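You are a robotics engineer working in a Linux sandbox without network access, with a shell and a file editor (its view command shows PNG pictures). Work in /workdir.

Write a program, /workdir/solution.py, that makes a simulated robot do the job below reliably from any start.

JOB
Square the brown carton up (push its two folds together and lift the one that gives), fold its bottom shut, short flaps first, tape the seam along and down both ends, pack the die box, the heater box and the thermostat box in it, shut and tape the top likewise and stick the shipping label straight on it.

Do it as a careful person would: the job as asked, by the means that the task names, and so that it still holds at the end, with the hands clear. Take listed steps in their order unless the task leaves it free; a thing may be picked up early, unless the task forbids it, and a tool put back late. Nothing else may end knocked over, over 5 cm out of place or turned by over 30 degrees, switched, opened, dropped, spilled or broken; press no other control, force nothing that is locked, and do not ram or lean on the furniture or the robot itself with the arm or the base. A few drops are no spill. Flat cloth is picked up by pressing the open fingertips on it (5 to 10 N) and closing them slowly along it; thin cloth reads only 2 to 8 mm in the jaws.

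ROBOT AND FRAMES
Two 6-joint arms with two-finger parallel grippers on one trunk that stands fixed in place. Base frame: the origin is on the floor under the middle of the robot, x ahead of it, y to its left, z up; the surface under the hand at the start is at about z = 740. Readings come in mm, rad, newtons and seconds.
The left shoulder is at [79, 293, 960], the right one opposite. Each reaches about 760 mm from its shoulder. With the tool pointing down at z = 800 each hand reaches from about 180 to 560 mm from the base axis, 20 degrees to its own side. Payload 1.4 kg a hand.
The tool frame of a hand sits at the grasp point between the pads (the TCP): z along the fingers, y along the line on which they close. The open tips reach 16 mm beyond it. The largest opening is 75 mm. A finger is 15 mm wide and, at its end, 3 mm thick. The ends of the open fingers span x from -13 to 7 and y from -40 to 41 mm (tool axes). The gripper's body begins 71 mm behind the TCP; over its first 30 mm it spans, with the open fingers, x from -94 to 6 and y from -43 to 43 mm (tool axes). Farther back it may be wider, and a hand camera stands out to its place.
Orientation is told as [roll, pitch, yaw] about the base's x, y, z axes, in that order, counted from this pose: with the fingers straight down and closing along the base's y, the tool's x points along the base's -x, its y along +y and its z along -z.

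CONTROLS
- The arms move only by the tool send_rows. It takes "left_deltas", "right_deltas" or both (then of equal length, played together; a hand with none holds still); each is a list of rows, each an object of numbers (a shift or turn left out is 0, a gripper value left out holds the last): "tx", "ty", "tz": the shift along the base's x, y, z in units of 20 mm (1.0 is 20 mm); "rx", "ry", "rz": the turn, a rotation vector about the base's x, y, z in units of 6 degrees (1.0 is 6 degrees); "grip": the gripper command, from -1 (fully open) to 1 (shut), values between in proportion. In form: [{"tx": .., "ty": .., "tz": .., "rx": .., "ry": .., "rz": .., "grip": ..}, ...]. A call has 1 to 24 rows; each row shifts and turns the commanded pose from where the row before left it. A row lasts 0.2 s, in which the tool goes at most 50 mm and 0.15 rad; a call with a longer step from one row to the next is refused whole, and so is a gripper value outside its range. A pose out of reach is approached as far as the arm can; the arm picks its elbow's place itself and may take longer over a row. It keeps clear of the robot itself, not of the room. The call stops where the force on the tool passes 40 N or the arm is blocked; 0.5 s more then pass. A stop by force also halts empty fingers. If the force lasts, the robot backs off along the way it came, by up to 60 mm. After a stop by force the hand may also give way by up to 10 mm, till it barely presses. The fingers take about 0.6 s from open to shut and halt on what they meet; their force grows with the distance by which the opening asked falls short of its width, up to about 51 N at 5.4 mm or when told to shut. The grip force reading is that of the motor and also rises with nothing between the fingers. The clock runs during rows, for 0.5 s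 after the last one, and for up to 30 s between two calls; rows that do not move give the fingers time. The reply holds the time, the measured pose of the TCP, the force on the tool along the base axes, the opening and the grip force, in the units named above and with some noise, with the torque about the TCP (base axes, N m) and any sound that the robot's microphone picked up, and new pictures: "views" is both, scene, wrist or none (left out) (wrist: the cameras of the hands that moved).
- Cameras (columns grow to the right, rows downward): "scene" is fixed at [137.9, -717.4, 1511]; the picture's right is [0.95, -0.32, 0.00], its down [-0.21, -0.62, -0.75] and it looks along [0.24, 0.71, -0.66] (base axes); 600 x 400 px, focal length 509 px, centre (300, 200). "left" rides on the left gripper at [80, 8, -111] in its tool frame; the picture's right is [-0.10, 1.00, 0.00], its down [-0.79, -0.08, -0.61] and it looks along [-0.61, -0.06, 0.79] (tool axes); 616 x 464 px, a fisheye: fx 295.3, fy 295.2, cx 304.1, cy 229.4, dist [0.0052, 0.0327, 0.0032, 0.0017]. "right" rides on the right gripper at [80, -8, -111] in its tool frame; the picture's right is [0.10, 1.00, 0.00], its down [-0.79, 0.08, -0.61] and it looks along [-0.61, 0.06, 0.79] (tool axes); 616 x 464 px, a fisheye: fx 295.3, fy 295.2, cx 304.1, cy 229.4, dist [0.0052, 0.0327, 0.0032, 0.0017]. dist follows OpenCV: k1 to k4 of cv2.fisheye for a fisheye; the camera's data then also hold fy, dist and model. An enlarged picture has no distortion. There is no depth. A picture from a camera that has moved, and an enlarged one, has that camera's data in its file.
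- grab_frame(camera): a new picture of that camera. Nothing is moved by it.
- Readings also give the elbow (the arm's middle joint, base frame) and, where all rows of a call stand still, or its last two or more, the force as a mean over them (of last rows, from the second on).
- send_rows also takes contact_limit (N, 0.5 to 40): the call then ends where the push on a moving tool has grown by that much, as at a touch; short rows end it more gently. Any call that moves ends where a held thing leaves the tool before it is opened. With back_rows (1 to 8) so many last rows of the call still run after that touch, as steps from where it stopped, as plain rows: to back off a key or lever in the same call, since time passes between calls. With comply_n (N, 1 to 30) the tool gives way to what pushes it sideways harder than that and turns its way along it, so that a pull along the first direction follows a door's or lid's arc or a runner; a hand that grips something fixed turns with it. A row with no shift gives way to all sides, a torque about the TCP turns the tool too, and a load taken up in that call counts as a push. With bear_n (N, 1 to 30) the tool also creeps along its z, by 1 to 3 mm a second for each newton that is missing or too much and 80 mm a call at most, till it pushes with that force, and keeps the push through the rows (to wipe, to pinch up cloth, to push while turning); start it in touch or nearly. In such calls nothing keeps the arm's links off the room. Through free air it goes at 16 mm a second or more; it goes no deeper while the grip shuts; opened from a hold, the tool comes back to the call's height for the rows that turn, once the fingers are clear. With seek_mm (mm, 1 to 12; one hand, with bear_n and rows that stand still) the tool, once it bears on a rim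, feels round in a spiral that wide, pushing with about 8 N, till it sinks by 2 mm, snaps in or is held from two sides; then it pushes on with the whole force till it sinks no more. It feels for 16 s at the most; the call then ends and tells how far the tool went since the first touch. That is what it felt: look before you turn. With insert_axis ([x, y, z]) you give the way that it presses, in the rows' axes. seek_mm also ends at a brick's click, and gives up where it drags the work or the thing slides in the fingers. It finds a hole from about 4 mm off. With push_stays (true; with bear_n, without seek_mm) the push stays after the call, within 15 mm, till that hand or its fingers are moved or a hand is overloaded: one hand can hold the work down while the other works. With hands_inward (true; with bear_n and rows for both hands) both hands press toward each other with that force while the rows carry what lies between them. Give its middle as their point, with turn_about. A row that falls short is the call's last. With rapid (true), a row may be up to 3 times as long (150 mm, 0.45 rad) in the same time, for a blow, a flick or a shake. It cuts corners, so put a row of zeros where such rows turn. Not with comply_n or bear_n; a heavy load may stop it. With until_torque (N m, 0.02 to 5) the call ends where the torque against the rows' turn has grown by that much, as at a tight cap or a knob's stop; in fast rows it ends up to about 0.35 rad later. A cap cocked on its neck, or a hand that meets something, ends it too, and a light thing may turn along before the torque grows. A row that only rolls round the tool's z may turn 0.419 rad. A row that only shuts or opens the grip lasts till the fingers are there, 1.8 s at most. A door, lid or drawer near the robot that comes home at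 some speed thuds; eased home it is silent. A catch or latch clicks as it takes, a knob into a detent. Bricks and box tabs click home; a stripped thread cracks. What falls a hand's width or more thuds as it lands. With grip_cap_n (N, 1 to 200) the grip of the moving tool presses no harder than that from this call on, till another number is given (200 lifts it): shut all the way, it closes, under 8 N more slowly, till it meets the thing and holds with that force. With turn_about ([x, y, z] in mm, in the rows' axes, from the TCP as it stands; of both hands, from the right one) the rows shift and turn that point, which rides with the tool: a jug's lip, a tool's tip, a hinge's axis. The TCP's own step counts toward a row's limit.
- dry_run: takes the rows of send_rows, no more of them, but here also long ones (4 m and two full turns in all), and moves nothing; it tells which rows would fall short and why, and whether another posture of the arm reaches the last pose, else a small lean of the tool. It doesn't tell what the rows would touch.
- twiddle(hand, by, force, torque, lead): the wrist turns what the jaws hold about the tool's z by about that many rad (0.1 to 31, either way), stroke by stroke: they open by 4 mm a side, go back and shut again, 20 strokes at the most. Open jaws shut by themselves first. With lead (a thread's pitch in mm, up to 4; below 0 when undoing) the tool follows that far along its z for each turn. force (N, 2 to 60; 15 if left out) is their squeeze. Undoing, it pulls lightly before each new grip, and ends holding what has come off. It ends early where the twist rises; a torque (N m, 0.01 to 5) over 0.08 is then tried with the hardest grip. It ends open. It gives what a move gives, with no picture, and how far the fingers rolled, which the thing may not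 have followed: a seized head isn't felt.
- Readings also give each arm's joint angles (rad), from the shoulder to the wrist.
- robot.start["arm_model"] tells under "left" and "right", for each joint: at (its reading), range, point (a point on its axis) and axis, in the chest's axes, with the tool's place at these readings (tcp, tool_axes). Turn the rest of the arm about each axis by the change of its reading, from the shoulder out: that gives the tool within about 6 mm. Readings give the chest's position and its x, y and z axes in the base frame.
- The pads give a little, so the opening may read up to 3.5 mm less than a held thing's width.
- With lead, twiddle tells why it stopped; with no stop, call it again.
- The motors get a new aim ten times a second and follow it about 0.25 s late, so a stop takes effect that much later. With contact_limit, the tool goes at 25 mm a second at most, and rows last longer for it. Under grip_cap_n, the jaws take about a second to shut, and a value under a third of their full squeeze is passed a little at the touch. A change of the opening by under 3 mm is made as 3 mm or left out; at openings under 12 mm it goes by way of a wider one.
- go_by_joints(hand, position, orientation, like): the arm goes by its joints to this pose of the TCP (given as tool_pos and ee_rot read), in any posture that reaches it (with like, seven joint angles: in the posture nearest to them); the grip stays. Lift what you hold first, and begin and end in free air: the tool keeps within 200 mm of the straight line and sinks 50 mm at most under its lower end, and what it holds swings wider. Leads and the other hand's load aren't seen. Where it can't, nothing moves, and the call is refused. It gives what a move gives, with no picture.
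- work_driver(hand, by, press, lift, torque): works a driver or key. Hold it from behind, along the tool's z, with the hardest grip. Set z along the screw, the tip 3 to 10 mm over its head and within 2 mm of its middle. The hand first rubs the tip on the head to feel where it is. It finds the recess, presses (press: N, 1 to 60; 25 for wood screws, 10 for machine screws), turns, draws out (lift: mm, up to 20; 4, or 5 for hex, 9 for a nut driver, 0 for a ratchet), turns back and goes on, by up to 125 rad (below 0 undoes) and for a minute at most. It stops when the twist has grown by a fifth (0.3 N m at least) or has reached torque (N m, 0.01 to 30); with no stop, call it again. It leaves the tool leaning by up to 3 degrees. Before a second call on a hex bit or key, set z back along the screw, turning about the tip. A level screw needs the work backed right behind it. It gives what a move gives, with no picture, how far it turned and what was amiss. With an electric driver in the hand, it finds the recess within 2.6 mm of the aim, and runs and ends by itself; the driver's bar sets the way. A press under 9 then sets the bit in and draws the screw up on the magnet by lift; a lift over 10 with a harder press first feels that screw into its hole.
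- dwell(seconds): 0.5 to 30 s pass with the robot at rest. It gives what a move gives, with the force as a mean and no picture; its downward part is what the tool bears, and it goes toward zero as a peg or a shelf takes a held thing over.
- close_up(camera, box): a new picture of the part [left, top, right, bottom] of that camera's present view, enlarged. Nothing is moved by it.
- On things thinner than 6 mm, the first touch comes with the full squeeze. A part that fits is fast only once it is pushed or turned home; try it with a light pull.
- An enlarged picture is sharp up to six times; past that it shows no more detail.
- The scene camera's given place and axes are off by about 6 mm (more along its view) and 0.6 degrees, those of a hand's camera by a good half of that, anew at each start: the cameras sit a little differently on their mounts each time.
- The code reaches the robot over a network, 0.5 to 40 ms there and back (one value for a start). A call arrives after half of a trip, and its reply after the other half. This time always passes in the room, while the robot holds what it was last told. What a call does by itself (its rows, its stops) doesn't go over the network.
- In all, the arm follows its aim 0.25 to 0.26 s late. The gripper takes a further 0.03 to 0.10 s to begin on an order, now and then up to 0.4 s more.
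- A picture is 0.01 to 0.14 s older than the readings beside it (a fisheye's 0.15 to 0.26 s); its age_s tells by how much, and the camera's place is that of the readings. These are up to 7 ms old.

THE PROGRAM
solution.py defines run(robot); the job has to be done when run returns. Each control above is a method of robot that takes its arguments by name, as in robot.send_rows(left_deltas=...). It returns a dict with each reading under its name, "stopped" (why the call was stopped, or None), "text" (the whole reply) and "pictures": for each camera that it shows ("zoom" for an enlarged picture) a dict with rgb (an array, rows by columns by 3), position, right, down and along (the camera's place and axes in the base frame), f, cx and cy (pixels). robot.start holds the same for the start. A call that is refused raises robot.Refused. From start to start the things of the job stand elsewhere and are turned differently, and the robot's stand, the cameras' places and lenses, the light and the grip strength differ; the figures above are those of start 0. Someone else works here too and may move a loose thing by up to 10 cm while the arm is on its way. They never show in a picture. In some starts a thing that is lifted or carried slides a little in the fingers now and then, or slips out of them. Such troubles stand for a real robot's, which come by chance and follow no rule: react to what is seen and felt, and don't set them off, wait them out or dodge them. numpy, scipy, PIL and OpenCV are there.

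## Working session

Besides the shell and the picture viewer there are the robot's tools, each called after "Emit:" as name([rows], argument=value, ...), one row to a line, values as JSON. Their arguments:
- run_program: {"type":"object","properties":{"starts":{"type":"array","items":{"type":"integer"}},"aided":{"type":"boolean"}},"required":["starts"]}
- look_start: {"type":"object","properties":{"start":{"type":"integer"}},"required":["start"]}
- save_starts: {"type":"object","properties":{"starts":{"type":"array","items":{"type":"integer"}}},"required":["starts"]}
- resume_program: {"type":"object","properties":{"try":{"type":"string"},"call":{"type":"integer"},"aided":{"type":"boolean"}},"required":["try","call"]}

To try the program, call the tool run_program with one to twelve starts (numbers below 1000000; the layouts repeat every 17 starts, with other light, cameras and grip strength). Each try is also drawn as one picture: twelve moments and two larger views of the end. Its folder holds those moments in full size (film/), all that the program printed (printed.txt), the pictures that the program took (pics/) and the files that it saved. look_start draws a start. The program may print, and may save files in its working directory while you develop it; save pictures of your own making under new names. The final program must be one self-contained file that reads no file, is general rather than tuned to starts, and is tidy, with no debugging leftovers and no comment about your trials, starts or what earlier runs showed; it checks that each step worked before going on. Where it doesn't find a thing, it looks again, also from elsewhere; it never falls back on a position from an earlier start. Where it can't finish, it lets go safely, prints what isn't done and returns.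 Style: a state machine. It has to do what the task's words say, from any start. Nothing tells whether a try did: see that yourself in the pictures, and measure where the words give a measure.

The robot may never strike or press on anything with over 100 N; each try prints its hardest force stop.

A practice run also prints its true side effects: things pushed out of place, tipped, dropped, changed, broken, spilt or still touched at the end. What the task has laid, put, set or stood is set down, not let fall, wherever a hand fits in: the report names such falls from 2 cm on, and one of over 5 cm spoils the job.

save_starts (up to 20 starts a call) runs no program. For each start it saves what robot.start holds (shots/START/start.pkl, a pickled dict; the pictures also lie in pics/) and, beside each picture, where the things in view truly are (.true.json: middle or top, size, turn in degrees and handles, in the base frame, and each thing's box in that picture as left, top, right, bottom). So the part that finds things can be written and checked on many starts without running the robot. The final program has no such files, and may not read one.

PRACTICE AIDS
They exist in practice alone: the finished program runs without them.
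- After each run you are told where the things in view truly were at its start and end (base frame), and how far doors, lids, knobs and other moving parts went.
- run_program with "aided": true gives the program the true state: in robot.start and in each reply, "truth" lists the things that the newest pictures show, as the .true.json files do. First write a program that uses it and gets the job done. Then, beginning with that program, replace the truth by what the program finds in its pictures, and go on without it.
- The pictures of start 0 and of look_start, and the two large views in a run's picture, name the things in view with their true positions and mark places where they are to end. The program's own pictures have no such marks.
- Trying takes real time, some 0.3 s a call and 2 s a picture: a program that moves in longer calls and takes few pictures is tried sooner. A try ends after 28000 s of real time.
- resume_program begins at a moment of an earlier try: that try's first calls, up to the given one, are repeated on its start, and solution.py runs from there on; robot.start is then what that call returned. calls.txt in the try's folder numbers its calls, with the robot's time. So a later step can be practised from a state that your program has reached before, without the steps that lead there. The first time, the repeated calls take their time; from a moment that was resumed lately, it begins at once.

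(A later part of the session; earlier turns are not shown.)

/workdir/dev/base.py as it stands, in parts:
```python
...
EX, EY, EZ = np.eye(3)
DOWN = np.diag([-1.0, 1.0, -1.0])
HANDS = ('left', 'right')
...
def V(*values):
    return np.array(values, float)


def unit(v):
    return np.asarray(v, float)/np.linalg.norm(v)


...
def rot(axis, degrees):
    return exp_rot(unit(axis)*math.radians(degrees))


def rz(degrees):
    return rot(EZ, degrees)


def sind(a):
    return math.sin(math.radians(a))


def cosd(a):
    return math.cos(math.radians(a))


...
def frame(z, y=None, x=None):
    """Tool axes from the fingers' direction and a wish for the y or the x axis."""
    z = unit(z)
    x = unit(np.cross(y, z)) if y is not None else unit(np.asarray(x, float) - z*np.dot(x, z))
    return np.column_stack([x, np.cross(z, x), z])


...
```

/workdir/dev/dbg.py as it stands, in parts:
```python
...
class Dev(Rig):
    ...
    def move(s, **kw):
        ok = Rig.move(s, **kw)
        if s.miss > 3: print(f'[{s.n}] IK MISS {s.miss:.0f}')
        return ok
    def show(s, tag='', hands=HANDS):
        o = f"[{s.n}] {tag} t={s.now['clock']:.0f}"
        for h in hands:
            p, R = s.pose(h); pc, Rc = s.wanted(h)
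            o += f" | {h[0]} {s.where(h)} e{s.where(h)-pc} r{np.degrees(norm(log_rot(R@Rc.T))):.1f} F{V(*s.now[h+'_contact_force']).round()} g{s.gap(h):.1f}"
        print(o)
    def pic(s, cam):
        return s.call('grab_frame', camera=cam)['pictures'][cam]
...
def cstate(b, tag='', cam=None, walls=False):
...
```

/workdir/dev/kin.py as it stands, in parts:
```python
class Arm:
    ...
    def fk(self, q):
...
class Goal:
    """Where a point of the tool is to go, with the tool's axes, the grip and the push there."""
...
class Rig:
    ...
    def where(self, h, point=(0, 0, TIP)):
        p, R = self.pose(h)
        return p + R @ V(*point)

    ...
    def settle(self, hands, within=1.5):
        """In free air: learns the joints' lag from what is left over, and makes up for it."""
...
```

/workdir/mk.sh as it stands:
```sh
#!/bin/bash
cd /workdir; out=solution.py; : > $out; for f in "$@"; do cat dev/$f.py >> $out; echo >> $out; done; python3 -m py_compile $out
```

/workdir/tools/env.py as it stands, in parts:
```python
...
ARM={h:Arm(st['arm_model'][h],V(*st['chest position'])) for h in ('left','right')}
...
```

```bash
cd /workdir; cat > tools/aik.py <<'E'
exec(open('/workdir/tools/env.py').read())
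np.set_printoptions(precision=1,suppress=True,linewidth=220)
LO=np.array([-2.583,-1.536,0.035,-1.536,0.035,-2.059]); HI=np.array([3.019,2.059,3.054,1.536,3.107,2.059])
def aik(h,p,R):
    """p TCP; returns q, margin(deg; negative if infeasible), W, elbow, w4"""
    s=1 if h=='left' else -1
    x,z=R[:,0],R[:,2]
    W=p-166.35*z-44*x
    base=V(60,300*s,960)
    az=math.atan2(W[1]-base[1],W[0]-base[0]); r=V(math.cos(az),math.sin(az),0); l=V(-r[1],r[0],0)
    q5=math.acos(np.clip(-s*(z@l),-1,1)); P=math.atan2(z@r,z[2])
    if P<-1.0: P+=2*math.pi
    d=math.sin(P)*r+math.cos(P)*EZ; k=math.cos(P)*r-math.sin(P)*EZ
    w4=W-74*d; a=(w4-base)@r-20; b=w4[2]-base[2]
    L1,L2,off=264.0,math.hypot(60,245),math.atan2(60,245)
    c=(a*a+b*b-L1*L1-L2*L2)/(2*L1*L2)
    e=math.acos(np.clip(c,-1,1))
    q2=math.atan2(a,b)-math.atan2(L2*math.sin(e),L1+L2*math.cos(e)); q3=e+off
    q6=-s*math.atan2(np.cross(k,x)@z,k@x)
    q=V(-s*az,q2,q3,P-q2-q3,q5,q6)
    m=np.degrees(np.minimum(q-LO,HI-q)); 
    m[2]=min(m[2],math.degrees(e)-15) if c<1 else -(math.hypot(a,b)-L1-L2)-15
    el=base+20*r+L1*(math.sin(q2)*r+math.cos(q2)*EZ)
    return q,m,W,el,w4
E
cat > /tmp/a.py <<'E'
exec(open('/workdir/tools/aik.py').read())
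rng=np.random.default_rng(0)
for h in HANDS:
    for i in range(3):
        q=V(0,0.5,1.5,0.3,1.5,0)+rng.uniform(-1,1,6)*V(0.5,0.5,0.5,1,1,1.5); p,R=ARM[h].fk(q)[:2]; print(np.abs(aik(h,p,R)[0]-q).max())
def hold(h,c,yaw,half,al,th,camin=1):
    u=rz(yaw)@EX; v=rz(yaw)@EY; a=u if h=='left' else -u
    e=sind(th)*v-cosd(th)*EZ
    z=sind(al)*a+cosd(al)*e; x=camin*(cosd(al)*a-sind(al)*e)
    R=frame(z,x=x); return c-half*a-16*z-camin*6*R[:,0],R
for camin in (1,-1):
  for al in (40,50,60):
    for yaw in (-90,-75,-60):
      for c in (V(400,-130,814),V(400,-130,880),V(400,-130,930)):
        o=[]
        for h in HANDS:
            ths=[th for th in range(-90,181,5) if aik(h,*hold(h,c,yaw,104,al,th,camin))[1].min()>4]
            o.append((ths[0],ths[-1],len(ths)*5-5-(ths[-1]-ths[0])) if ths else None)
        print(camin,al,yaw,c,o)
E
python3 /tmp/a.py
```

```text
0.0006013136025055932
0.0008228836376669157
0.0006105554821731474
0.0006289886432083724
0.0005929223647684889
0.0005395643809431583
1 40 -90 [ 400. -130.  814.] [(45, 65, 0), (-30, 70, 0)]
1 40 -90 [ 400. -130.  880.] [(45, 75, 0), (-20, 75, 0)]
1 40 -90 [ 400. -130.  930.] [(45, 80, 0), (-15, 80, 0)]
1 40 -75 [ 400. -130.  814.] [None, (-15, 80, 0)]
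1 40 -75 [ 400. -130.  880.] [(65, 70, 0), (-5, 85, 0)]
1 40 -75 [ 400. -130.  930.] [(65, 80, 0), (5, 85, 0)]
1 40 -60 [ 400. -130.  814.] [None, (5, 80, 0)]
1 40 -60 [ 400. -130.  880.] [None, (15, 80, 0)]
1 40 -60 [ 400. -130.  930.] [(80, 85, 0), (25, 80, 0)]
1 50 -90 [ 400. -130.  814.] [(45, 60, 0), (-30, 75, 0)]
1 50 -90 [ 400. -130.  880.] [(45, 75, 0), (-20, 80, 0)]
1 50 -90 [ 400. -130.  930.] [(45, 80, 0), (-10, 85, 0)]
1 50 -75 [ 400. -130.  814.] [None, (-10, 85, 0)]
1 50 -75 [ 400. -130.  880.] [(65, 65, 0), (0, 85, 0)]
1 50 -75 [ 400. -130.  930.] [(65, 80, 0), (10, 85, 0)]
1 50 -60 [ 400. -130.  814.] [None, (20, 80, 0)]
1 50 -60 [ 400. -130.  880.] [None, (30, 80, 0)]
1 50 -60 [ 400. -130.  930.] [(-85, 80, -155), (45, 75, 0)]
1 60 -90 [ 400. -130.  814.] [(45, 60, 0), (-30, 80, 0)]
1 60 -90 [ 400. -130.  880.] [(45, 75, 0), (-20, 85, 0)]
1 60 -90 [ 400. -130.  930.] [(45, 85, 0), (-10, 85, 0)]
1 60 -75 [ 400. -130.  814.] [None, (0, 75, 0)]
1 60 -75 [ 400. -130.  880.] [(-85, 60, -140), (15, 75, 0)]
1 60 -75 [ 400. -130.  930.] [(-85, 75, -140), (25, 75, 0)]
1 60 -60 [ 400. -130.  814.] [None, None]
1 60 -60 [ 400. -130.  880.] [None, None]
1 60 -60 [ 400. -130.  930.] [(-80, 75, -140), None]
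-1 40 -90 [ 400. -130.  814.] [(-40, 65, 0), (-25, 60, 0)]
-1 40 -90 [ 400. -130.  880.] [(-35, 75, 0), (-20, 65, 0)]
-1 40 -90 [ 400. -130.  930.] [(-25, 85, 0), (-10, 70, 0)]
-1 40 -75 [ 400. -130.  814.] [(-65, 70, 0), (-15, 75, -60)]
-1 40 -75 [ 400. -130.  880.] [(-65, 80, 0), (-5, 80, -60)]
-1 40 -75 [ 400. -130.  930.] [(-60, 85, 0), (5, 85, -60)]
-1 40 -60 [ 400. -130.  814.] [(-85, 80, 0), None]
-1 40 -60 [ 400. -130.  880.] [(-85, 85, 0), None]
-1 40 -60 [ 400. -130.  930.] [(-85, 90, 0), None]
-1 50 -90 [ 400. -130.  814.] [(-50, 65, 0), (-25, 65, 0)]
-1 50 -90 [ 400. -130.  880.] [(-45, 75, 0), (-15, 75, 0)]
-1 50 -90 [ 400. -130.  930.] [(-40, 80, 0), (-10, 80, 0)]
-1 50 -75 [ 400. -130.  814.] [(-80, 65, 0), None]
-1 50 -75 [ 400. -130.  880.] [(-80, 75, 0), (85, 85, 0)]
-1 50 -75 [ 400. -130.  930.] [(-80, 80, 0), (85, 85, 0)]
-1 50 -60 [ 400. -130.  814.] [(-85, 75, 0), None]
-1 50 -60 [ 400. -130.  880.] [(-90, 80, 0), None]
-1 50 -60 [ 400. -130.  930.] [(-90, 85, 0), None]
-1 60 -90 [ 400. -130.  814.] [(-65, 60, 0), (-25, 75, -70)]
-1 60 -90 [ 400. -130.  880.] [(-60, 70, 0), (-15, 80, -70)]
-1 60 -90 [ 400. -130.  930.] [(-55, 80, 0), (-5, 85, -70)]
-1 60 -75 [ 400. -130.  814.] [(-90, 55, 0), None]
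-1 60 -75 [ 400. -130.  880.] [(-90, 70, 0), None]
-1 60 -75 [ 400. -130.  930.] [(-90, 80, 0), None]
-1 60 -60 [ 400. -130.  814.] [(-80, 60, 0), None]
-1 60 -60 [ 400. -130.  880.] [(-85, 75, 0), None]
-1 60 -60 [ 400. -130.  930.] [(-90, 85, 0), None]
```

```bash
cd /workdir; cat >> tools/aik.py <<'E'
def hand_spheres(gap=75):
    """(centre in tool axes, radius)"""
    S=[]
    for s in (1,-1):
        for z,x0,x1,t in ((13,-4,3,3),(0,-10,2,5),(-15,-20,0,8),(-30,-32,-2,10),(-48,-60,-5,13)):
            for x in (x0,x1): S.append((x,s*(gap/2+t),z,t))
    for x in (-80,-44,-8):
        for y in (-29,29): S.append((x,y,-82,15))
    S+= [(-44,0,-110,30),(-44,0,-140,32),(-44,0,-166,45),(88,0,-125,18),(50,0,-120,10),(20,0,-115,10)]
    S=np.array(S,float); return S[:,:3],S[:,3]
def lowest(h,p,R,gap=75):
    C,r=hand_spheres(gap); q,m,W,el,w4=aik(h,p,R)
    return min(((p+C@R.T)[:,2]-r).min(), w4[2]-45)
E
cat > /tmp/a.py <<'E'
exec(open('/workdir/tools/aik.py').read())
def chuck(h,c,yaw,half,psi,be):
    u=rz(yaw)@EX; v=rz(yaw)@EY; a=u if h=='left' else -u
    x0=sind(psi)*v-cosd(psi)*EZ
    z=cosd(be)*a-sind(be)*x0; x=cosd(be)*x0+sind(be)*a
    R=frame(z,x=x); return c-half*a-16*z,R
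for h in ('left',):
 for yaw in (-105,-90,-75,-60):
  for c in (V(400,-130,814),V(400,-130,900),V(450,-160,814),V(450,-160,900),V(350,-130,814),V(350,-130,900)):
    o=''
    for psi in range(-180,181,15):
        bs=[be for be in range(-30,51,5) if aik(h,*chuck(h,c,yaw,104,psi,be))[1].min()>5 and lowest(h,*chuck(h,c,yaw,104,psi,be))>745]
        if bs: o+=f' {psi}:{bs[0]}..{bs[-1]}'
    print(h,yaw,c,o)
E
python3 /tmp/a.py
```

```text
left -105 [ 400. -130.  814.]  -180:15..50 -165:20..50 -150:20..50 -135:25..50 -120:30..50 -105:25..45 -90:5..15 -75:5..5 -45:-10..-10 -30:-25..-15 -15:-30..-15 0:-30..-15 15:-30..-15 30:-30..-15 45:-30..-10 60:-30..-5 150:20..40 165:20..50 180:15..50
left -105 [ 400. -130.  900.]  -180:15..50 -165:10..50 -150:10..50 -135:5..50 -120:5..50 -105:5..50 -90:5..30 -75:5..10 -45:-10..-10 -30:-20..-10 -15:-30..-10 0:-30..-5 15:-30..-5 30:-30..-5 45:-30..-5 60:-30..-5 75:-30..-5 90:-5..-5 135:15..15 150:15..30 165:15..50 180:15..50
left -105 [ 450. -160.  814.]  -180:15..50 -165:20..50 -150:20..50 -135:25..50 -120:30..50 -105:25..50 -90:5..35 -75:5..15 -60:5..5 -15:-25..-15 0:-30..-15 15:-30..-15 30:-30..-15 45:-30..-10 60:-30..0 75:-30..0 90:-5..0 165:20..35 180:15..50
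left -105 [ 450. -160.  900.]  -180:15..50 -165:15..50 -150:10..50 -135:10..50 -120:5..50 -105:5..50 -90:5..50 -75:5..25 -60:5..10 -45:5..5 -30:-10..-10 -15:-15..-5 0:-30..-5 15:-30..-5 30:-30..-5 45:-30..-5 60:-30..0 75:-30..0 90:-30..0 105:-5..0 150:20..20 165:20..30 180:15..50
left -105 [ 350. -130.  814.]  -180:20..50 -165:20..50 -150:20..50 -135:25..50 -120:30..50 -90:0..0 -75:0..0 -60:0..0 -45:-25..-10 -30:-30..-15 -15:-30..-15 0:-30..-15 15:-30..-15 30:-30..-15 45:-30..-10 60:-30..-10 135:25..35 150:20..50 165:20..50 180:20..50
left -105 [ 350. -130.  900.]  -180:20..50 -165:15..50 -150:15..50 -135:10..50 -120:5..50 -105:0..50 -90:0..15 -75:0..5 -60:0..0 -45:-20..0 -30:-30..0 -15:-30..0 0:-30..0 15:-30..0 30:-30..0 45:-30..0 60:-30..-5 75:-30..-5 120:15..15 135:20..25 150:20..45 165:20..50 180:20..50
left -90 [ 400. -130.  814.]  -135:35..40 -120:30..50 -90:-10..-10 -75:-15..-5 -60:-30..-5 -45:-30..-10 -30:-30..-15 -15:-30..-15 0:-30..-15 15:-30..-15 30:-30..-15 45:-30..-15 60:-30..-30
left -90 [ 400. -130.  900.]  -135:35..40 -120:10..50 -105:-5..50 -90:-10..5 -75:-15..0 -60:-30..0 -45:-30..0 -30:-30..0 -15:-30..0 0:-30..0 15:-30..0 30:-30..0 45:-30..-5 60:-30..-5 75:-30..-30
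left -90 [ 450. -160.  814.]  -135:40..40 -120:30..50 -105:25..35 -90:-10..10 -75:-15..5 -60:-25..0 -45:-30..-10 -30:-30..-15 -15:-30..-15 0:-30..-15 15:-30..-15 30:-30..-15 45:-30..-10 60:-30..-10
left -90 [ 450. -160.  900.]  -135:40..40 -120:10..50 -105:-5..50 -90:-10..25 -75:-15..10 -60:-20..5 -45:-25..5 -30:-30..5 -15:-30..0 0:-30..0 15:-30..0 30:-30..0 45:-30..0 60:-30..0 75:-30..5 90:0..15 105:5..5
left -90 [ 350. -130.  814.]  -75:-30..-10 -60:-30..-10 -45:-30..-10 -30:-30..-15 -15:-30..-15 0:-30..-15 15:-30..-15 30:-30..-15 45:-30..-25
left -90 [ 350. -130.  900.]  -120:10..50 -90:-15..-10 -75:-15..-5 -60:-30..0 -45:-30..0 -30:-30..0 -15:-30..0 0:-30..-5 15:-30..-5 30:-30..-5 45:-30..-5 60:-30..-15
left -75 [ 400. -130.  814.]  -90:-30..-30 -75:-30..-15 -60:-30..-10 -45:-30..-10 -30:-30..-15 -15:-30..-15 0:-30..-15 15:-30..-15 30:-30..-15 45:-30..-25
left -75 [ 400. -130.  900.]  -105:45..50 -90:-30..-15 -75:-30..-5 -60:-30..-5 -45:-30..-5 -30:-30..-5 -15:-30..-5 0:-30..-5 15:-30..-5 30:-30..-5 45:-30..-10 60:-30..-15
left -75 [ 450. -160.  814.]  -90:-30..-15 -75:-30..-10 -60:-30..-5 -45:-30..-10 -30:-30..-15 -15:-30..-15 0:-30..-15 15:-30..-15 30:-30..-15 45:-30..-15 60:-30..-25
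left -75 [ 450. -160.  900.]  -105:-5..50 -90:-30..5 -75:-30..0 -60:-30..0 -45:-30..0 -30:-30..0 -15:-30..0 0:-30..0 15:-30..0 30:-30..0 45:-30..-5 60:-30..-5 75:-30..-20 90:25..30 105:10..15
left -75 [ 350. -130.  814.]  -75:-30..-20 -60:-30..-15 -45:-30..-15 -30:-30..-15 -15:-30..-15 0:-30..-15 15:-30..-20 30:-30..-20 45:-30..-30
left -75 [ 350. -130.  900.]  -105:50..50 -90:-30..-30 -75:-30..-15 -60:-30..-10 -45:-30..-5 -30:-30..-5 -15:-30..-5 0:-30..-5 15:-30..-5 30:-30..-10 45:-30..-10 60:-30..-20
left -60 [ 400. -130.  814.]  -75:-30..-30 -60:-30..-20 -45:-30..-20 -30:-30..-15 -15:-30..-15 0:-30..-15 15:-30..-15 30:-30..-20 45:-30..-25 60:-30..-30
left -60 [ 400. -130.  900.]  -105:40..45 -75:-30..-15 -60:-30..-10 -45:-30..-10 -30:-30..-5 -15:-30..-5 0:-30..-5 15:-30..-5 30:-30..-10 45:-30..-10 60:-30..-15 75:-30..-25
left -60 [ 450. -160.  814.]  -105:50..50 -75:-30..-20 -60:-30..-15 -45:-30..-10 -30:-30..-15 -15:-30..-15 0:-30..-15 15:-30..-15 30:-30..-15 45:-30..-20 60:-30..-25
left -60 [ 450. -160.  900.]  -105:30..50 -90:-30..-20 -75:-30..-10 -60:-30..-5 -45:-30..-5 -30:-30..-5 -15:-30..-5 0:-30..-5 15:-30..-5 30:-30..-5 45:-30..-5 60:-30..-10 75:-30..-20 90:45..50 105:20..25
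left -60 [ 350. -130.  814.]  -60:-30..-25 -45:-30..-20 -30:-30..-20 -15:-30..-20 0:-30..-20 15:-30..-20 30:-30..-20 45:-30..-25 60:-30..-30
left -60 [ 350. -130.  900.]  -105:40..40 -75:-30..-25 -60:-30..-15 -45:-30..-10 -30:-30..-10 -15:-30..-10 0:-30..-10 15:-30..-10 30:-30..-10 45:-30..-15 60:-30..-20 75:-30..-30
```

```bash
cd /workdir; cat >> tools/aik.py <<'E'
def gunR(n,t,phi):
    u=cosd(phi)*n+sind(phi)*t; v=sind(phi)*n-cosd(phi)*t
    return np.column_stack([u,v,np.cross(u,v)])
def gunpose(roller,t,phi,gam,rev=False,gp=V(-62,-19,-4)):
    G=gunR(-EZ,t,phi); Rg=rot(EY,-gam)@(rz(180)@DOWN if rev else DOWN)
    return roller+G@(gp-V(141,-50,0)),G@Rg
E
cat > /tmp/a.py <<'E'
exec(open('/workdir/tools/aik.py').read())
for rev,gams in ((False,(0,15,30,45,55)),(True,(0,15,30))):
 for gam in gams:
  for hd in (90,105,120,135,150,165,180,200):
    t=rz(hd)@EX; o=''
    for c in (V(350,-130,0),V(400,-130,0),V(450,-160,0)):
      o+=' |'
      for top in (849,915):
        ok=[phi for phi in range(-80,31,5) if min(aik('right',*gunpose(c+a*t+(top+b)*EZ,t,phi,gam,rev))[1].min() for a,b in ((-120,-55),(-120,20),(0,20),(120,20),(120,-55)))>4]
        o+=f' {ok[0]:4d}..{ok[-1]:3d}' if ok else '      -   '
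    if '..' in o: print('rev' if rev else 'nat',f'{gam:2d} {hd:3d}',o)
E
python3 /tmp/a.py
```

```text
nat 15 180  |  -25..  5  -40.. -5 |  -30.. -5  -45..-10 |  -80..-15  -65..-25
nat 30 180  |  -35..  0  -40..-10 |  -35.. -5  -45..-15 |  -45..-15  -60..-25
nat 30 200  |  -80..-80      -    |  -80..-80      -    |      -         -   
nat 45 180  |  -25.. -5  -25..-15 |  -40..-10  -40..-20 |  -45..-15  -55..-25
nat 55 180  |  -15..-10  -15..-15 |  -30..-10  -30..-20 |  -45..-20  -50..-25
nat 55 200  |      -         -    |  -35..-20      -    |  -45..-25      -   
rev  0  90  |  -50..-20  -75.. 30 |  -55.. 30  -80.. 30 |  -55.. 30  -80.. 30
rev  0 105  |  -45.. 20  -65.. 30 |  -45.. 30  -70.. 30 |  -50.. 30  -70.. 30
rev  0 120  |  -30.. 15  -65.. 30 |  -45.. 30  -65.. 30 |  -45.. 30  -65.. 30
rev  0 135  |  -35.. 30  -50.. 30 |  -45.. 30  -65.. 30 |  -45.. 30  -65.. 30
rev  0 150  |    5.. 30  -50.. 30 |  -15.. 30  -65.. 30 |  -25.. 30  -50.. 30
rev  0 165  |    0.. 30  -40.. 30 |  -15.. 30  -40.. 30 |  -20.. 20  -40.. 15
rev 15  90  |  -50.. 30  -40.. 30 |  -60.. 30  -45.. 30 |  -80.. 30  -80.. 30
rev 15 105  |  -70.. 30  -75.. 30 |  -70.. 30  -80.. 30 |  -70.. 30  -80.. 30
rev 15 120  |  -60.. 30  -75.. 30 |  -65.. 30  -75.. 30 |  -65.. 30  -75.. 30
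rev 15 135  |  -50.. 30  -65.. 30 |  -60.. 30  -70.. 30 |  -60.. 30  -70.. 30
rev 15 150  |  -45.. 30  -55.. 30 |  -60.. 30  -65.. 20 |  -50.. 15  -70..  5
rev 15 165  |  -35.. 20  -60.. 10 |  -35.. 10  -55..  0 |  -35..  0  -50..-10
rev 15 180  |  -30..  0  -60..-10 |  -35.. -5  -40..-15 |  -50..-15  -55..-25
rev 30  90  |  -25.. 30  -15.. 30 |  -25.. 30  -15.. 30 |  -30.. 30  -20.. 30
rev 30 105  |  -45.. 30  -35.. 30 |  -50.. 30  -40.. 30 |  -75.. 30  -55.. 30
rev 30 120  |  -70.. 30  -65.. 30 |  -75.. 30  -75.. 30 |  -75.. 30  -80.. 25
rev 30 135  |  -70.. 30  -75.. 30 |  -70.. 30  -80.. 15 |  -70.. 15  -75..  5
rev 30 150  |  -55.. 20  -65.. 10 |  -65.. 10  -75..  0 |  -65..  0  -75..-10
rev 30 165  |  -50..  5  -60..  0 |  -60..  0  -65..-10 |  -45..-10  -60..-15
rev 30 180  |  -55.. -5  -60..-15 |  -40..-10  -65..-20 |  -45..-20  -50..-25
```

```bash
cd /workdir
cat > dev/e10.py <<'E'
def square(b, top=100):
    c = b.T['brown carton']; C = V(*c['centre']); C[2]=740; u = rz(c['yaw'])@EX; v = rz(c['yaw'])@EY
    R0 = rz(c['yaw']+90)@DOWN
    RL = rot(v,-28)@R0; RR = rot(v,25)@R0
    L = C - 100*u; Rr = C + 240*u; hl=4; hr=9
    b.move(left=Goal(L-12*u+80*EZ,RL,1), right=Goal(Rr+12*u+80*EZ,RR,1))
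    b.move(left=Goal(L-12*u+30*EZ,RL,1), right=Goal(Rr+12*u+30*EZ,RR,1),settle=3)
    b.move(left=Goal(L-12*u-2*EZ), right=Goal(Rr+12*u-2*EZ),speed=80); b.show('down')
    zl=b.where('left')[2]-740; zr=b.where('right')[2]-740
    b.move(left=Goal(L-8*u+(zl+hl)*EZ), right=Goal(Rr+8*u+(zr+hr)*EZ),speed=40,settle=0.7); b.show('near')
    b.move(left=Goal(L+(zl+hl)*EZ,push=2*u), right=Goal(Rr+(zr+hr)*EZ,push=-2*u),speed=40); b.show('touch')
    F=16
    b.move(left=[Goal(push=F*u*k/4) for k in (2,3,4)], right=[Goal(push=(-F*u+0.4*EZ)*k/4) for k in (2,3,4)],speed=50); b.show('push')
    H = C+100*u+(zr+4)*EZ
    for a,F in ((8,16),(15,14),(25,6),(40,3),(55,2),(70,2),(85,2),(top,2)):
        P = H+140*(cosd(a)*u+sind(a)*EZ); d=unit(P-L)
        b.move(left=Goal(R=rot(v,-max(28,a-60))@R0,push=F*d), right=Goal(P,rot(v,25+max(0,a-40)*0.3)@R0,push=-F*d),speed=60)
        if a in (25,55,85,top): b.show(f'a{a}'); cstate(b,cam='scene',walls=True)
    return C,u,v,H,L
def chuck(a,x0,be=-30):
    return frame(cosd(be)*a-sind(be)*x0,x=cosd(be)*x0+sind(be)*a)
HEEL=(-7,0,16)
def run(robot):
    b = Dev(robot)
    b.move(left=Goal(V(330,250,950)),right=Goal(V(330,-350,950)))
    b.pic('scene')
    C,u,v,H,L=square(b,108)
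    for a in (95,80,65,50):
        b.move(right=Goal(H+140*(cosd(a)*u+sind(a)*EZ)),speed=60); cstate(b,f'back{a}',cam='scene',walls=True)
    b.move(left=Goal(L-40*u+90*EZ), right=Goal(H+170*u+110*EZ),speed=80); cstate(b,'free',cam='scene')
    c = b.T['brown carton']; C = V(*c['centre']); C[2]=740; u = rz(c['yaw'])@EX; v = rz(c['yaw'])@EY
    M=C+74*EZ
    RL=chuck(u,sind(45)*v-cosd(45)*EZ); RR=rot(v,40)@rot(u,15)@rz(c['yaw']+90)@DOWN
    b.move(left=Goal(M-125*u+10*EZ,RL,-1,point=HEEL), right=Goal(M+190*u,RR)); b.show('pre')
    b.move(left=Goal(M-104*u,point=HEEL), right=Goal(M+150*u),settle=2); b.show('pre2'); cstate(b,cam='scene',walls=True)
    b.move(left=Goal(M-104*u,point=HEEL), right=Goal(M+104*u),speed=50); b.show('touch'); cstate(b,cam='scene',walls=True)
    F=7
    b.move(left=[Goal(push=F*k*u,point=HEEL) for k in (0.5,1)], right=[Goal(push=-F*k*u) for k in (0.5,1)],speed=50); b.show('squeeze'); cstate(b,cam='scene',walls=True)
    def go(M,psi,**kw):
        b.move(left=Goal(M-104*u,chuck(u,sind(psi)*v-cosd(psi)*EZ),push=F*u,point=HEEL), right=Goal(M+104*u,push=-F*u),**kw); b.show(f'psi{psi}'); cstate(b,cam='scene',walls=True)
    go(M+45*EZ,45,speed=60); go(M+85*EZ,15,speed=60,turn=30); go(M+85*EZ,-45,turn=30); go(M+45*EZ,-45,speed=40)
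    M=M+45*EZ
    b.move(left=Goal(M-104*u,point=HEEL), right=Goal(M+104*u),speed=50)
    b.move(left=Goal(M-150*u,point=HEEL), right=Goal(M+150*u),speed=80); cstate(b,'free',cam='scene')
E
./mk.sh base kin cam dbg e10
```

```text
(no output)
```

Emit:
run_program(starts=[8], aided=true)

```text
start 8: the program ran to its end; ended at 47 s after 56 calls; force stops 0; side effects: none; picture: runs/017_start8/film.png
truly, at the start (base frame, mm): brown carton middle [412.0, -149.0, 742.0], turned -93.0 degrees; die box middle [450.0, 51.0, 760.0], turned 145.0 degrees; brown carton inside top [367.0, -146.0, 813.0], turned -93.0 degrees; heater box middle [411.0, 180.0, 758.0], turned 82.0 degrees; thermostat box middle [645.0, 18.0, 759.0], turned 116.0 degrees; shipping label middle [587.0, 185.0, 815.0], turned -90.0 degrees; brown carton left bottom flap middle [331.0, -114.0, 748.0], turned to 0.0 degrees (shut 90.0, open 0.0); brown carton front bottom flap middle [326.0, -144.0, 742.0], turned to 0.0 degrees (shut 90.0, open 0.0); brown carton left wall middle [413.0, -119.0, 748.0], turned to 2.0 degrees (shut 90.0, open 0.0); brown carton back bottom flap middle [318.0, -284.0, 751.0], turned to 0.0 degrees (shut 90.0, open 0.0); brown carton left top flap middle [496.0, -124.0, 748.0], turned to 0.0 degrees (shut 90.0, open 0.0); brown carton back wall middle [404.0, -289.0, 751.0], turned to 178.0 degrees (shut 90.0, open 0.0); brown carton front top flap middle [498.0, -154.0, 742.0], turned to 0.0 degrees (shut 90.0, open 0.0); brown carton back top flap middle [490.0, -293.0, 751.0], turned to 0.0 degrees (shut 90.0, open 0.0); label feeder middle [613.0, 185.0, 777.0], turned -90.0 degrees
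truly, at the end (base frame, mm): brown carton middle [412.0, -127.0, 742.0], turned -93.0 degrees; die box middle [450.0, 50.0, 760.0], turned 145.0 degrees; brown carton inside top [367.0, -125.0, 813.0], turned -93.0 degrees; heater box middle [411.0, 180.0, 758.0], turned 82.0 degrees; thermostat box middle [645.0, 18.0, 759.0], turned 116.0 degrees; shipping label middle [587.0, 185.0, 815.0], turned -90.0 degrees; brown carton back wall middle [404.0, -267.0, 751.0], turned to 178.0 degrees (shut 90.0, open 0.0); brown carton back bottom flap middle [318.0, -262.0, 751.0], turned to 0.0 degrees (shut 90.0, open 0.0); brown carton back top flap middle [490.0, -271.0, 751.0], turned to 0.0 degrees (shut 90.0, open 0.0); brown carton left wall middle [413.0, -97.0, 748.0], turned to 2.0 degrees (shut 90.0, open 0.0); brown carton left top flap middle [496.0, -101.0, 748.0], turned to 0.0 degrees (shut 90.0, open 0.0); brown carton left bottom flap middle [331.0, -93.0, 748.0], turned to 0.0 degrees (shut 90.0, open 0.0); brown carton front bottom flap middle [325.0, -122.0, 742.0], turned to 0.0 degrees (shut 90.0, open 0.0); brown carton front top flap middle [498.0, -132.0, 742.0], turned to 0.0 degrees (shut 90.0, open 0.0); label feeder middle [613.0, 185.0, 777.0], turned -90.0 degrees; red tape gun middle [529.0, -556.0, 769.0], turned 27.0 degrees
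truly, parts that move: brown carton left bottom flap turns from 90 (shut) to 0 (open) degrees: 0 at the start, 0 to 0 on the way, 0 at the end; brown carton front bottom flap turns from 90 (shut) to 0 (open) degrees: 0 at the start, 0 to 0 on the way, 0 at the end; brown carton left wall turns from 90 (shut) to 0 (open) degrees: 2 at the start, 2 to 2 on the way, 2 at the end; brown carton back bottom flap turns from 90 (shut) to 0 (open) degrees: 0 at the start, 0 to 0 on the way, 0 at the end; brown carton left top flap turns from 90 (shut) to 0 (open) degrees: 0 at the start, 0 to 0 on the way, 0 at the end; brown carton back wall turns from 90 (shut) to 0 (open) degrees: 178 at the start, 178 to 178 on the way, 178 at the end; brown carton front top flap turns from 90 (shut) to 0 (open) degrees: 0 at the start, 0 to 0 on the way, 0 at the end; brown carton back top flap turns from 90 (shut) to 0 (open) degrees: 0 at the start, 0 to 0 on the way, 0 at the end
=21 | l [414.6 -71.1 766.4] e[ -2.7 -21.9  14.8] r3.7 F[-2.  1.  1.] g0.0 | r [ 405.  -258.   884.8] e[-1.2  3.1 -0. ] r0.5 F[ 3. -1.  0.] g0.0
[24]  C[412.0, -127.0, 742.0] yaw-93.0 tilt0 kw=178 lw=2
[25] a108 t=22 | l [417.3 -58.1 760. ] e[ 0.1 -8.9  8.4] r1.8 F[ 1. -1.  0.] g0.0 | r [ 405.1 -204.   877.5] e[-3.9  1.7 -1.1] r0.7 F[ 3. -1. -1.] g0.0
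[26]  C[412.0, -127.0, 742.0] yaw-93.0 tilt0 kw=178 lw=2
[28] back95 C[412.0, -127.0, 742.0] yaw-93.0 tilt0 kw=178 lw=2
[30] back80 C[412.0, -127.0, 742.0] yaw-93.0 tilt0 kw=178 lw=2
[32] back65 C[412.0, -127.0, 742.0] yaw-93.0 tilt0 kw=178 lw=2
[34] back50 C[412.0, -127.0, 742.0] yaw-93.0 tilt0 kw=178 lw=2
[35] IK MISS 6
[36] free C[412.0, -127.0, 742.0] yaw-93.0 tilt0 kb=0 kt=0 kw=178 fb=0 ft=0 lb=0 lt=0 lw=2
[37] pre t=33 | l [419.9   2.9 812.7] e[-3.1  1.8 -7. ] r2.4 F[ 0. -1.  1.] g74.8 | r [ 400.4 -316.9  816.3] e[-1.7 -0.2  2.3] r0.5 F[ 2. -2. -0.] g0.0
[40] pre2 t=35 | l [422.5 -19.1 809.8] e[0.6 0.7 0.1] r0.2 F[ 1. -0. -0.] g74.8 | r [ 404.2 -276.7  815.3] e[0.1 0.1 1.3] r0.2 F[-0.  0.  1.] g0.0
[41]  C[412.0, -127.0, 742.0] yaw-93.0 tilt0 kw=178 lw=2
[42] touch t=37 | l [421.3 -19.  808.4] e[-0.6  0.8 -1.3] r0.3 F[-1.  0.  0.] g74.8 | r [ 407.5 -232.6  814.1] e[ 0.9 -1.7  0.1] r0.5 F[ 2. -1. -2.] g0.0
[43]  C[412.0, -127.0, 742.0] yaw-93.0 tilt0 kw=178 lw=2
[44] squeeze t=38 | l [400.9 -38.1 811.5] e[-21.1 -18.2   1.8] r5.8 F[ 0. -0. -0.] g74.8 | r [ 402.7 -214.8  818.9] e[-3.8 16.   4.9] r3.3 F[ 2. -1. -2.] g0.0
[45]  C[412.0, -127.0, 742.0] yaw-93.0 tilt0 kw=178 lw=2
[46] psi45 t=39 | l [406.9 -43.5 875.4] e[-15.  -23.6  20.7] r7.4 F[ 0. -0. -2.] g74.8 | r [ 404.8 -213.9  867.3] e[-1.7 17.   8.3] r3.4 F[-1.  0. -2.] g0.0
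[47]  C[412.0, -127.0, 742.0] yaw-93.0 tilt0 kw=178 lw=2
[48] psi15 t=41 | l [410.5 -45.9 914.4] e[ -8.7 -26.2  21.2] r7.4 F[-4.  1.  0.] g74.8 | r [ 400.7 -211.7  906. ] e[-5.8 19.1  7. ] r3.7 F[ 1.  1. -2.] g0.0
[49]  C[412.0, -127.0, 742.0] yaw-93.0 tilt0 kw=178 lw=2
[50] psi-45 t=43 | l [410.9 -41.1 900.5] e[ -2.5 -21.7   5.8] r5.3 F[-6. -0. -1.] g74.8 | r [ 400.5 -211.7  906.4] e[-6.1 19.1  7.4] r3.8 F[ 0. -1. -2.] g0.0
[51]  C[412.0, -127.0, 742.0] yaw-93.0 tilt0 kw=178 lw=2
[52] psi-45 t=45 | l [410.3 -42.4 869.2] e[ -3.1 -23.   14.5] r6.1 F[-1. -0.  1.] g74.8 | r [ 397.9 -211.2  863.8] e[-8.7 19.6  4.8] r4.2 F[ 1. -1.  2.] g0.0
[53]  C[412.0, -127.0, 742.0] yaw-93.0 tilt0 kw=178 lw=2
[56] free C[412.0, -127.0, 742.0] yaw-93.0 tilt0 kb=0 kt=0 kw=178 fb=0 ft=0 lb=0 lt=0 lw=2
```

```bash
cd /workdir; head -22 runs/017_start8/printed.txt; ls runs/017_start8/pics | grep png | tr '\n' ' '
```

```text
[8] down t=8 | l [420.2 -39.9 747.6] e[ 2.3 -2.8  9.6] r0.9 F[-1.  0.  3.] g0.0 | r [ 397.7 -401.1  741.4] e[-1.1 -0.5  3.4] r0.2 F[ 1. -0.  6.] g0.0
[12] near t=12 | l [418.2 -40.8 750.8] e[ 0.6  0.3 -0.8] r0.1 F[ 3. -2. -2.] g0.0 | r [ 402.9 -398.4  752.5] e[ 3.9 -1.8  2.1] r0.7 F[-2.  1.  0.] g0.0
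[13] touch t=13 | l [416.9 -56.3 757.1] e[-0.3 -7.2  5.5] r1.2 F[-1.  1. -0.] g0.0 | r [ 399.2 -382.2  752. ] e[-0.2  6.5  1.6] r1.3 F[ 3. -2. -1.] g0.0
[14] push t=14 | l [ 405.8 -120.1  792.2] e[-11.5 -71.   40.6] r14.5 F[-2.  1.  0.] g0.0 | r [ 392.5 -318.   774.1] e[-7.  70.7 23.7] r15.3 F[ 2. -1. -1.] g0.0
[17] a25 t=16 | l [416.  -95.2 780.1] e[ -1.3 -46.1  28.5] r9.3 F[ 2. -1. -0.] g0.0 | r [ 404.3 -337.2  819. ] e[ 4.2 38.4 14.4] r8.7 F[ 0.  0. -0.] g0.0
[18]  C[412.0, -127.0, 742.0] yaw-93.0 tilt0 kw=178 lw=2
[20] a55 t=19 | l [416.8 -73.5 768.6] e[ -0.4 -24.4  17. ] r4.3 F[-2.  0.  2.] g0.0 | r [ 405.4 -322.7  864.8] e[2.8 6.3 4.8] r1.2 F[-0. -0. -2.] g0.0
[21]  C[412.0, -127.0, 742.0] yaw-93.0 tilt0 kw=178 lw=2
[23] a85 t=21 | l [414.6 -71.1 766.4] e[ -2.7 -21.9  14.8] r3.7 F[-2.  1.  1.] g0.0 | r [ 405.  -258.   884.8] e[-1.2  3.1 -0. ] r0.5 F[ 3. -1.  0.] g0.0
[24]  C[412.0, -127.0, 742.0] yaw-93.0 tilt0 kw=178 lw=2
[25] a108 t=22 | l [417.3 -58.1 760. ] e[ 0.1 -8.9  8.4] r1.8 F[ 1. -1.  0.] g0.0 | r [ 405.1 -204.   877.5] e[-3.9  1.7 -1.1] r0.7 F[ 3. -1. -1.] g0.0
[26]  C[412.0, -127.0, 742.0] yaw-93.0 tilt0 kw=178 lw=2
[28] back95 C[412.0, -127.0, 742.0] yaw-93.0 tilt0 kw=178 lw=2
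[30] back80 C[412.0, -127.0, 742.0] yaw-93.0 tilt0 kw=178 lw=2
[32] back65 C[412.0, -127.0, 742.0] yaw-93.0 tilt0 kw=178 lw=2
[34] back50 C[412.0, -127.0, 742.0] yaw-93.0 tilt0 kw=178 lw=2
[35] IK MISS 6
[36] free C[412.0, -127.0, 742.0] yaw-93.0 tilt0 kb=0 kt=0 kw=178 fb=0 ft=0 lb=0 lt=0 lw=2
[37] pre t=33 | l [419.9   2.9 812.7] e[-3.1  1.8 -7. ] r2.4 F[ 0. -1.  1.] g74.8 | r [ 400.4 -316.9  816.3] e[-1.7 -0.2  2.3] r0.5 F[ 2. -2. -0.] g0.0
[40] pre2 t=35 | l [422.5 -19.1 809.8] e[0.6 0.7 0.1] r0.2 F[ 1. -0. -0.] g74.8 | r [ 404.2 -276.7  815.3] e[0.1 0.1 1.3] r0.2 F[-0.  0.  1.] g0.0
[41]  C[412.0, -127.0, 742.0] yaw-93.0 tilt0 kw=178 lw=2
[42] touch t=37 | l [421.3 -19.  808.4] e[-0.6  0.8 -1.3] r0.3 F[-1.  0.  0.] g74.8 | r [ 407.5 -232.6  814.1] e[ 0.9 -1.7  0.1] r0.5 F[ 2. -1. -2.] g0.0
000_left.png 000_right.png 000_scene.png 002_scene.png 020_scene.png 023_scene.png 026_scene.png 028_scene.png 030_scene.png 032_scene.png 034_scene.png 036_scene.png 038_scene.png 044_scene.png 046_scene.png 048_scene.png 050_scene.png 052_scene.png 054_scene.png 056_scene.png 059_scene.png 
```

View /workdir/runs/017_start8/film.png

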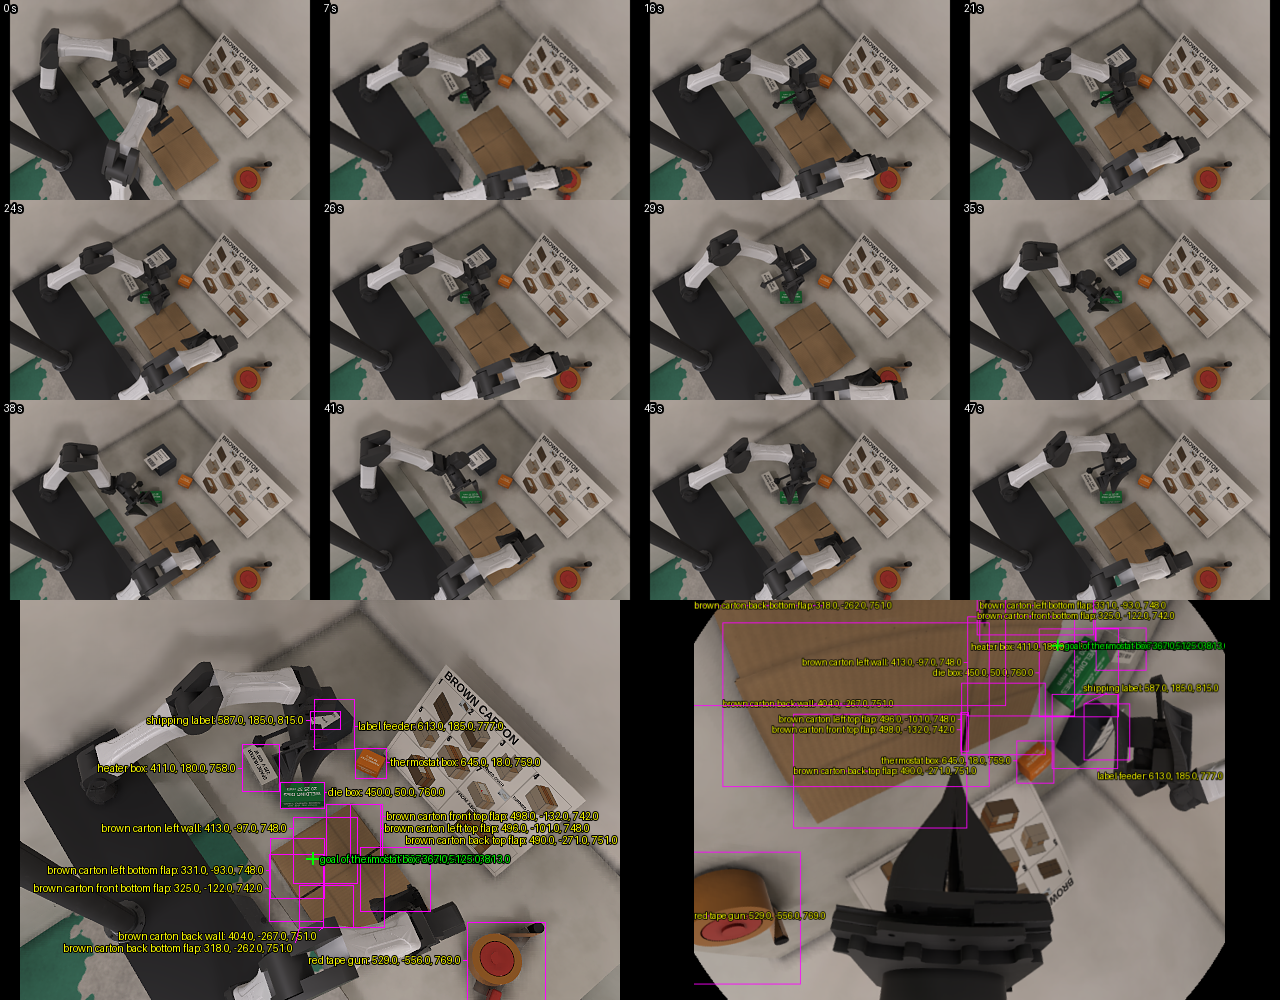

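```bash
cd /workdir; cat > dev/e11.py <<'E'
def attempt(b, tl, hl, tr, hr, F, off=-20):
    c = b.T['brown carton']; C = V(*c['centre']); C[2]=740; u = rz(c['yaw'])@EX; v = rz(c['yaw'])@EY; C=C+off*v
    print('--- attempt',tl,hl,tr,hr,F)
    R0 = rz(c['yaw']+90)@DOWN
    RL = rot(v,-tl)@R0; RR = rot(v,tr)@R0
    L = C - 100*u; Rr = C + 240*u
    b.move(left=Goal(L-10*u+25*EZ,RL,1), right=Goal(Rr+18*u+25*EZ,RR,1),settle=2)
    b.move(left=Goal(L-10*u-2*EZ,push=-2*EZ), right=Goal(Rr+18*u-2*EZ,push=-2*EZ),speed=60); b.show('down')
    zl=b.where('left')[2]-740; zr=b.where('right')[2]-740
    dn=-3*EZ if hl==0 else 0*EZ
    b.move(left=Goal(L-10*u+(zl+hl)*EZ,push=dn), right=Goal(Rr+12*u+(zr+hr)*EZ),speed=40); b.settle(['right']+(['left'] if hl else []),0.7); b.show('near')
    L=b.where('left'); Rr=L+346*u; Rr[2]=740+zr+hr
    b.move(right=Goal(Rr-3*u),speed=25); b.show('touch')
    b.move(left=[Goal(push=F*u*k/4+dn) for k in (1,2,3,4)], right=[Goal(push=-F*u*k/4) for k in (1,2,3,4)],speed=50); b.show('push'); cstate(b,cam='scene',walls=True)
    P0=b.where('right')
    for dz in (6,14):
        b.move(right=Goal(P0+dz*EZ,push=-F*u+0.5*EZ),speed=25); b.show(f'lift{dz}'); cstate(b,cam='scene',walls=True)
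    ok=max(b.T['left wall']['now'],180-b.T['back wall']['now'])>4
    b.move(right=Goal(P0+3*EZ,push=-2*u),left=Goal(push=dn),speed=40)
    b.move(right=Goal(P0+15*u+5*EZ),left=Goal(L-8*u+4*EZ),speed=60); cstate(b,'after',cam='scene',walls=True)
    return ok
def run(robot):
    b = Dev(robot)
    b.move(left=Goal(V(330,250,950)),right=Goal(V(330,-350,950)))
    b.pic('scene')
    c = b.T['brown carton']; C = V(*c['centre']); u = rz(c['yaw'])@EX
    b.move(left=Goal(C-110*u+90*EZ),right=Goal(C+250*u+90*EZ))
    for p in ((30,0,5,3,18),(30,0,25,5,18),(30,0,25,7,18),(30,0,25,9,18)):
        attempt(b,*p)
E
./mk.sh base kin cam dbg e11
```

```text
(no output)
```

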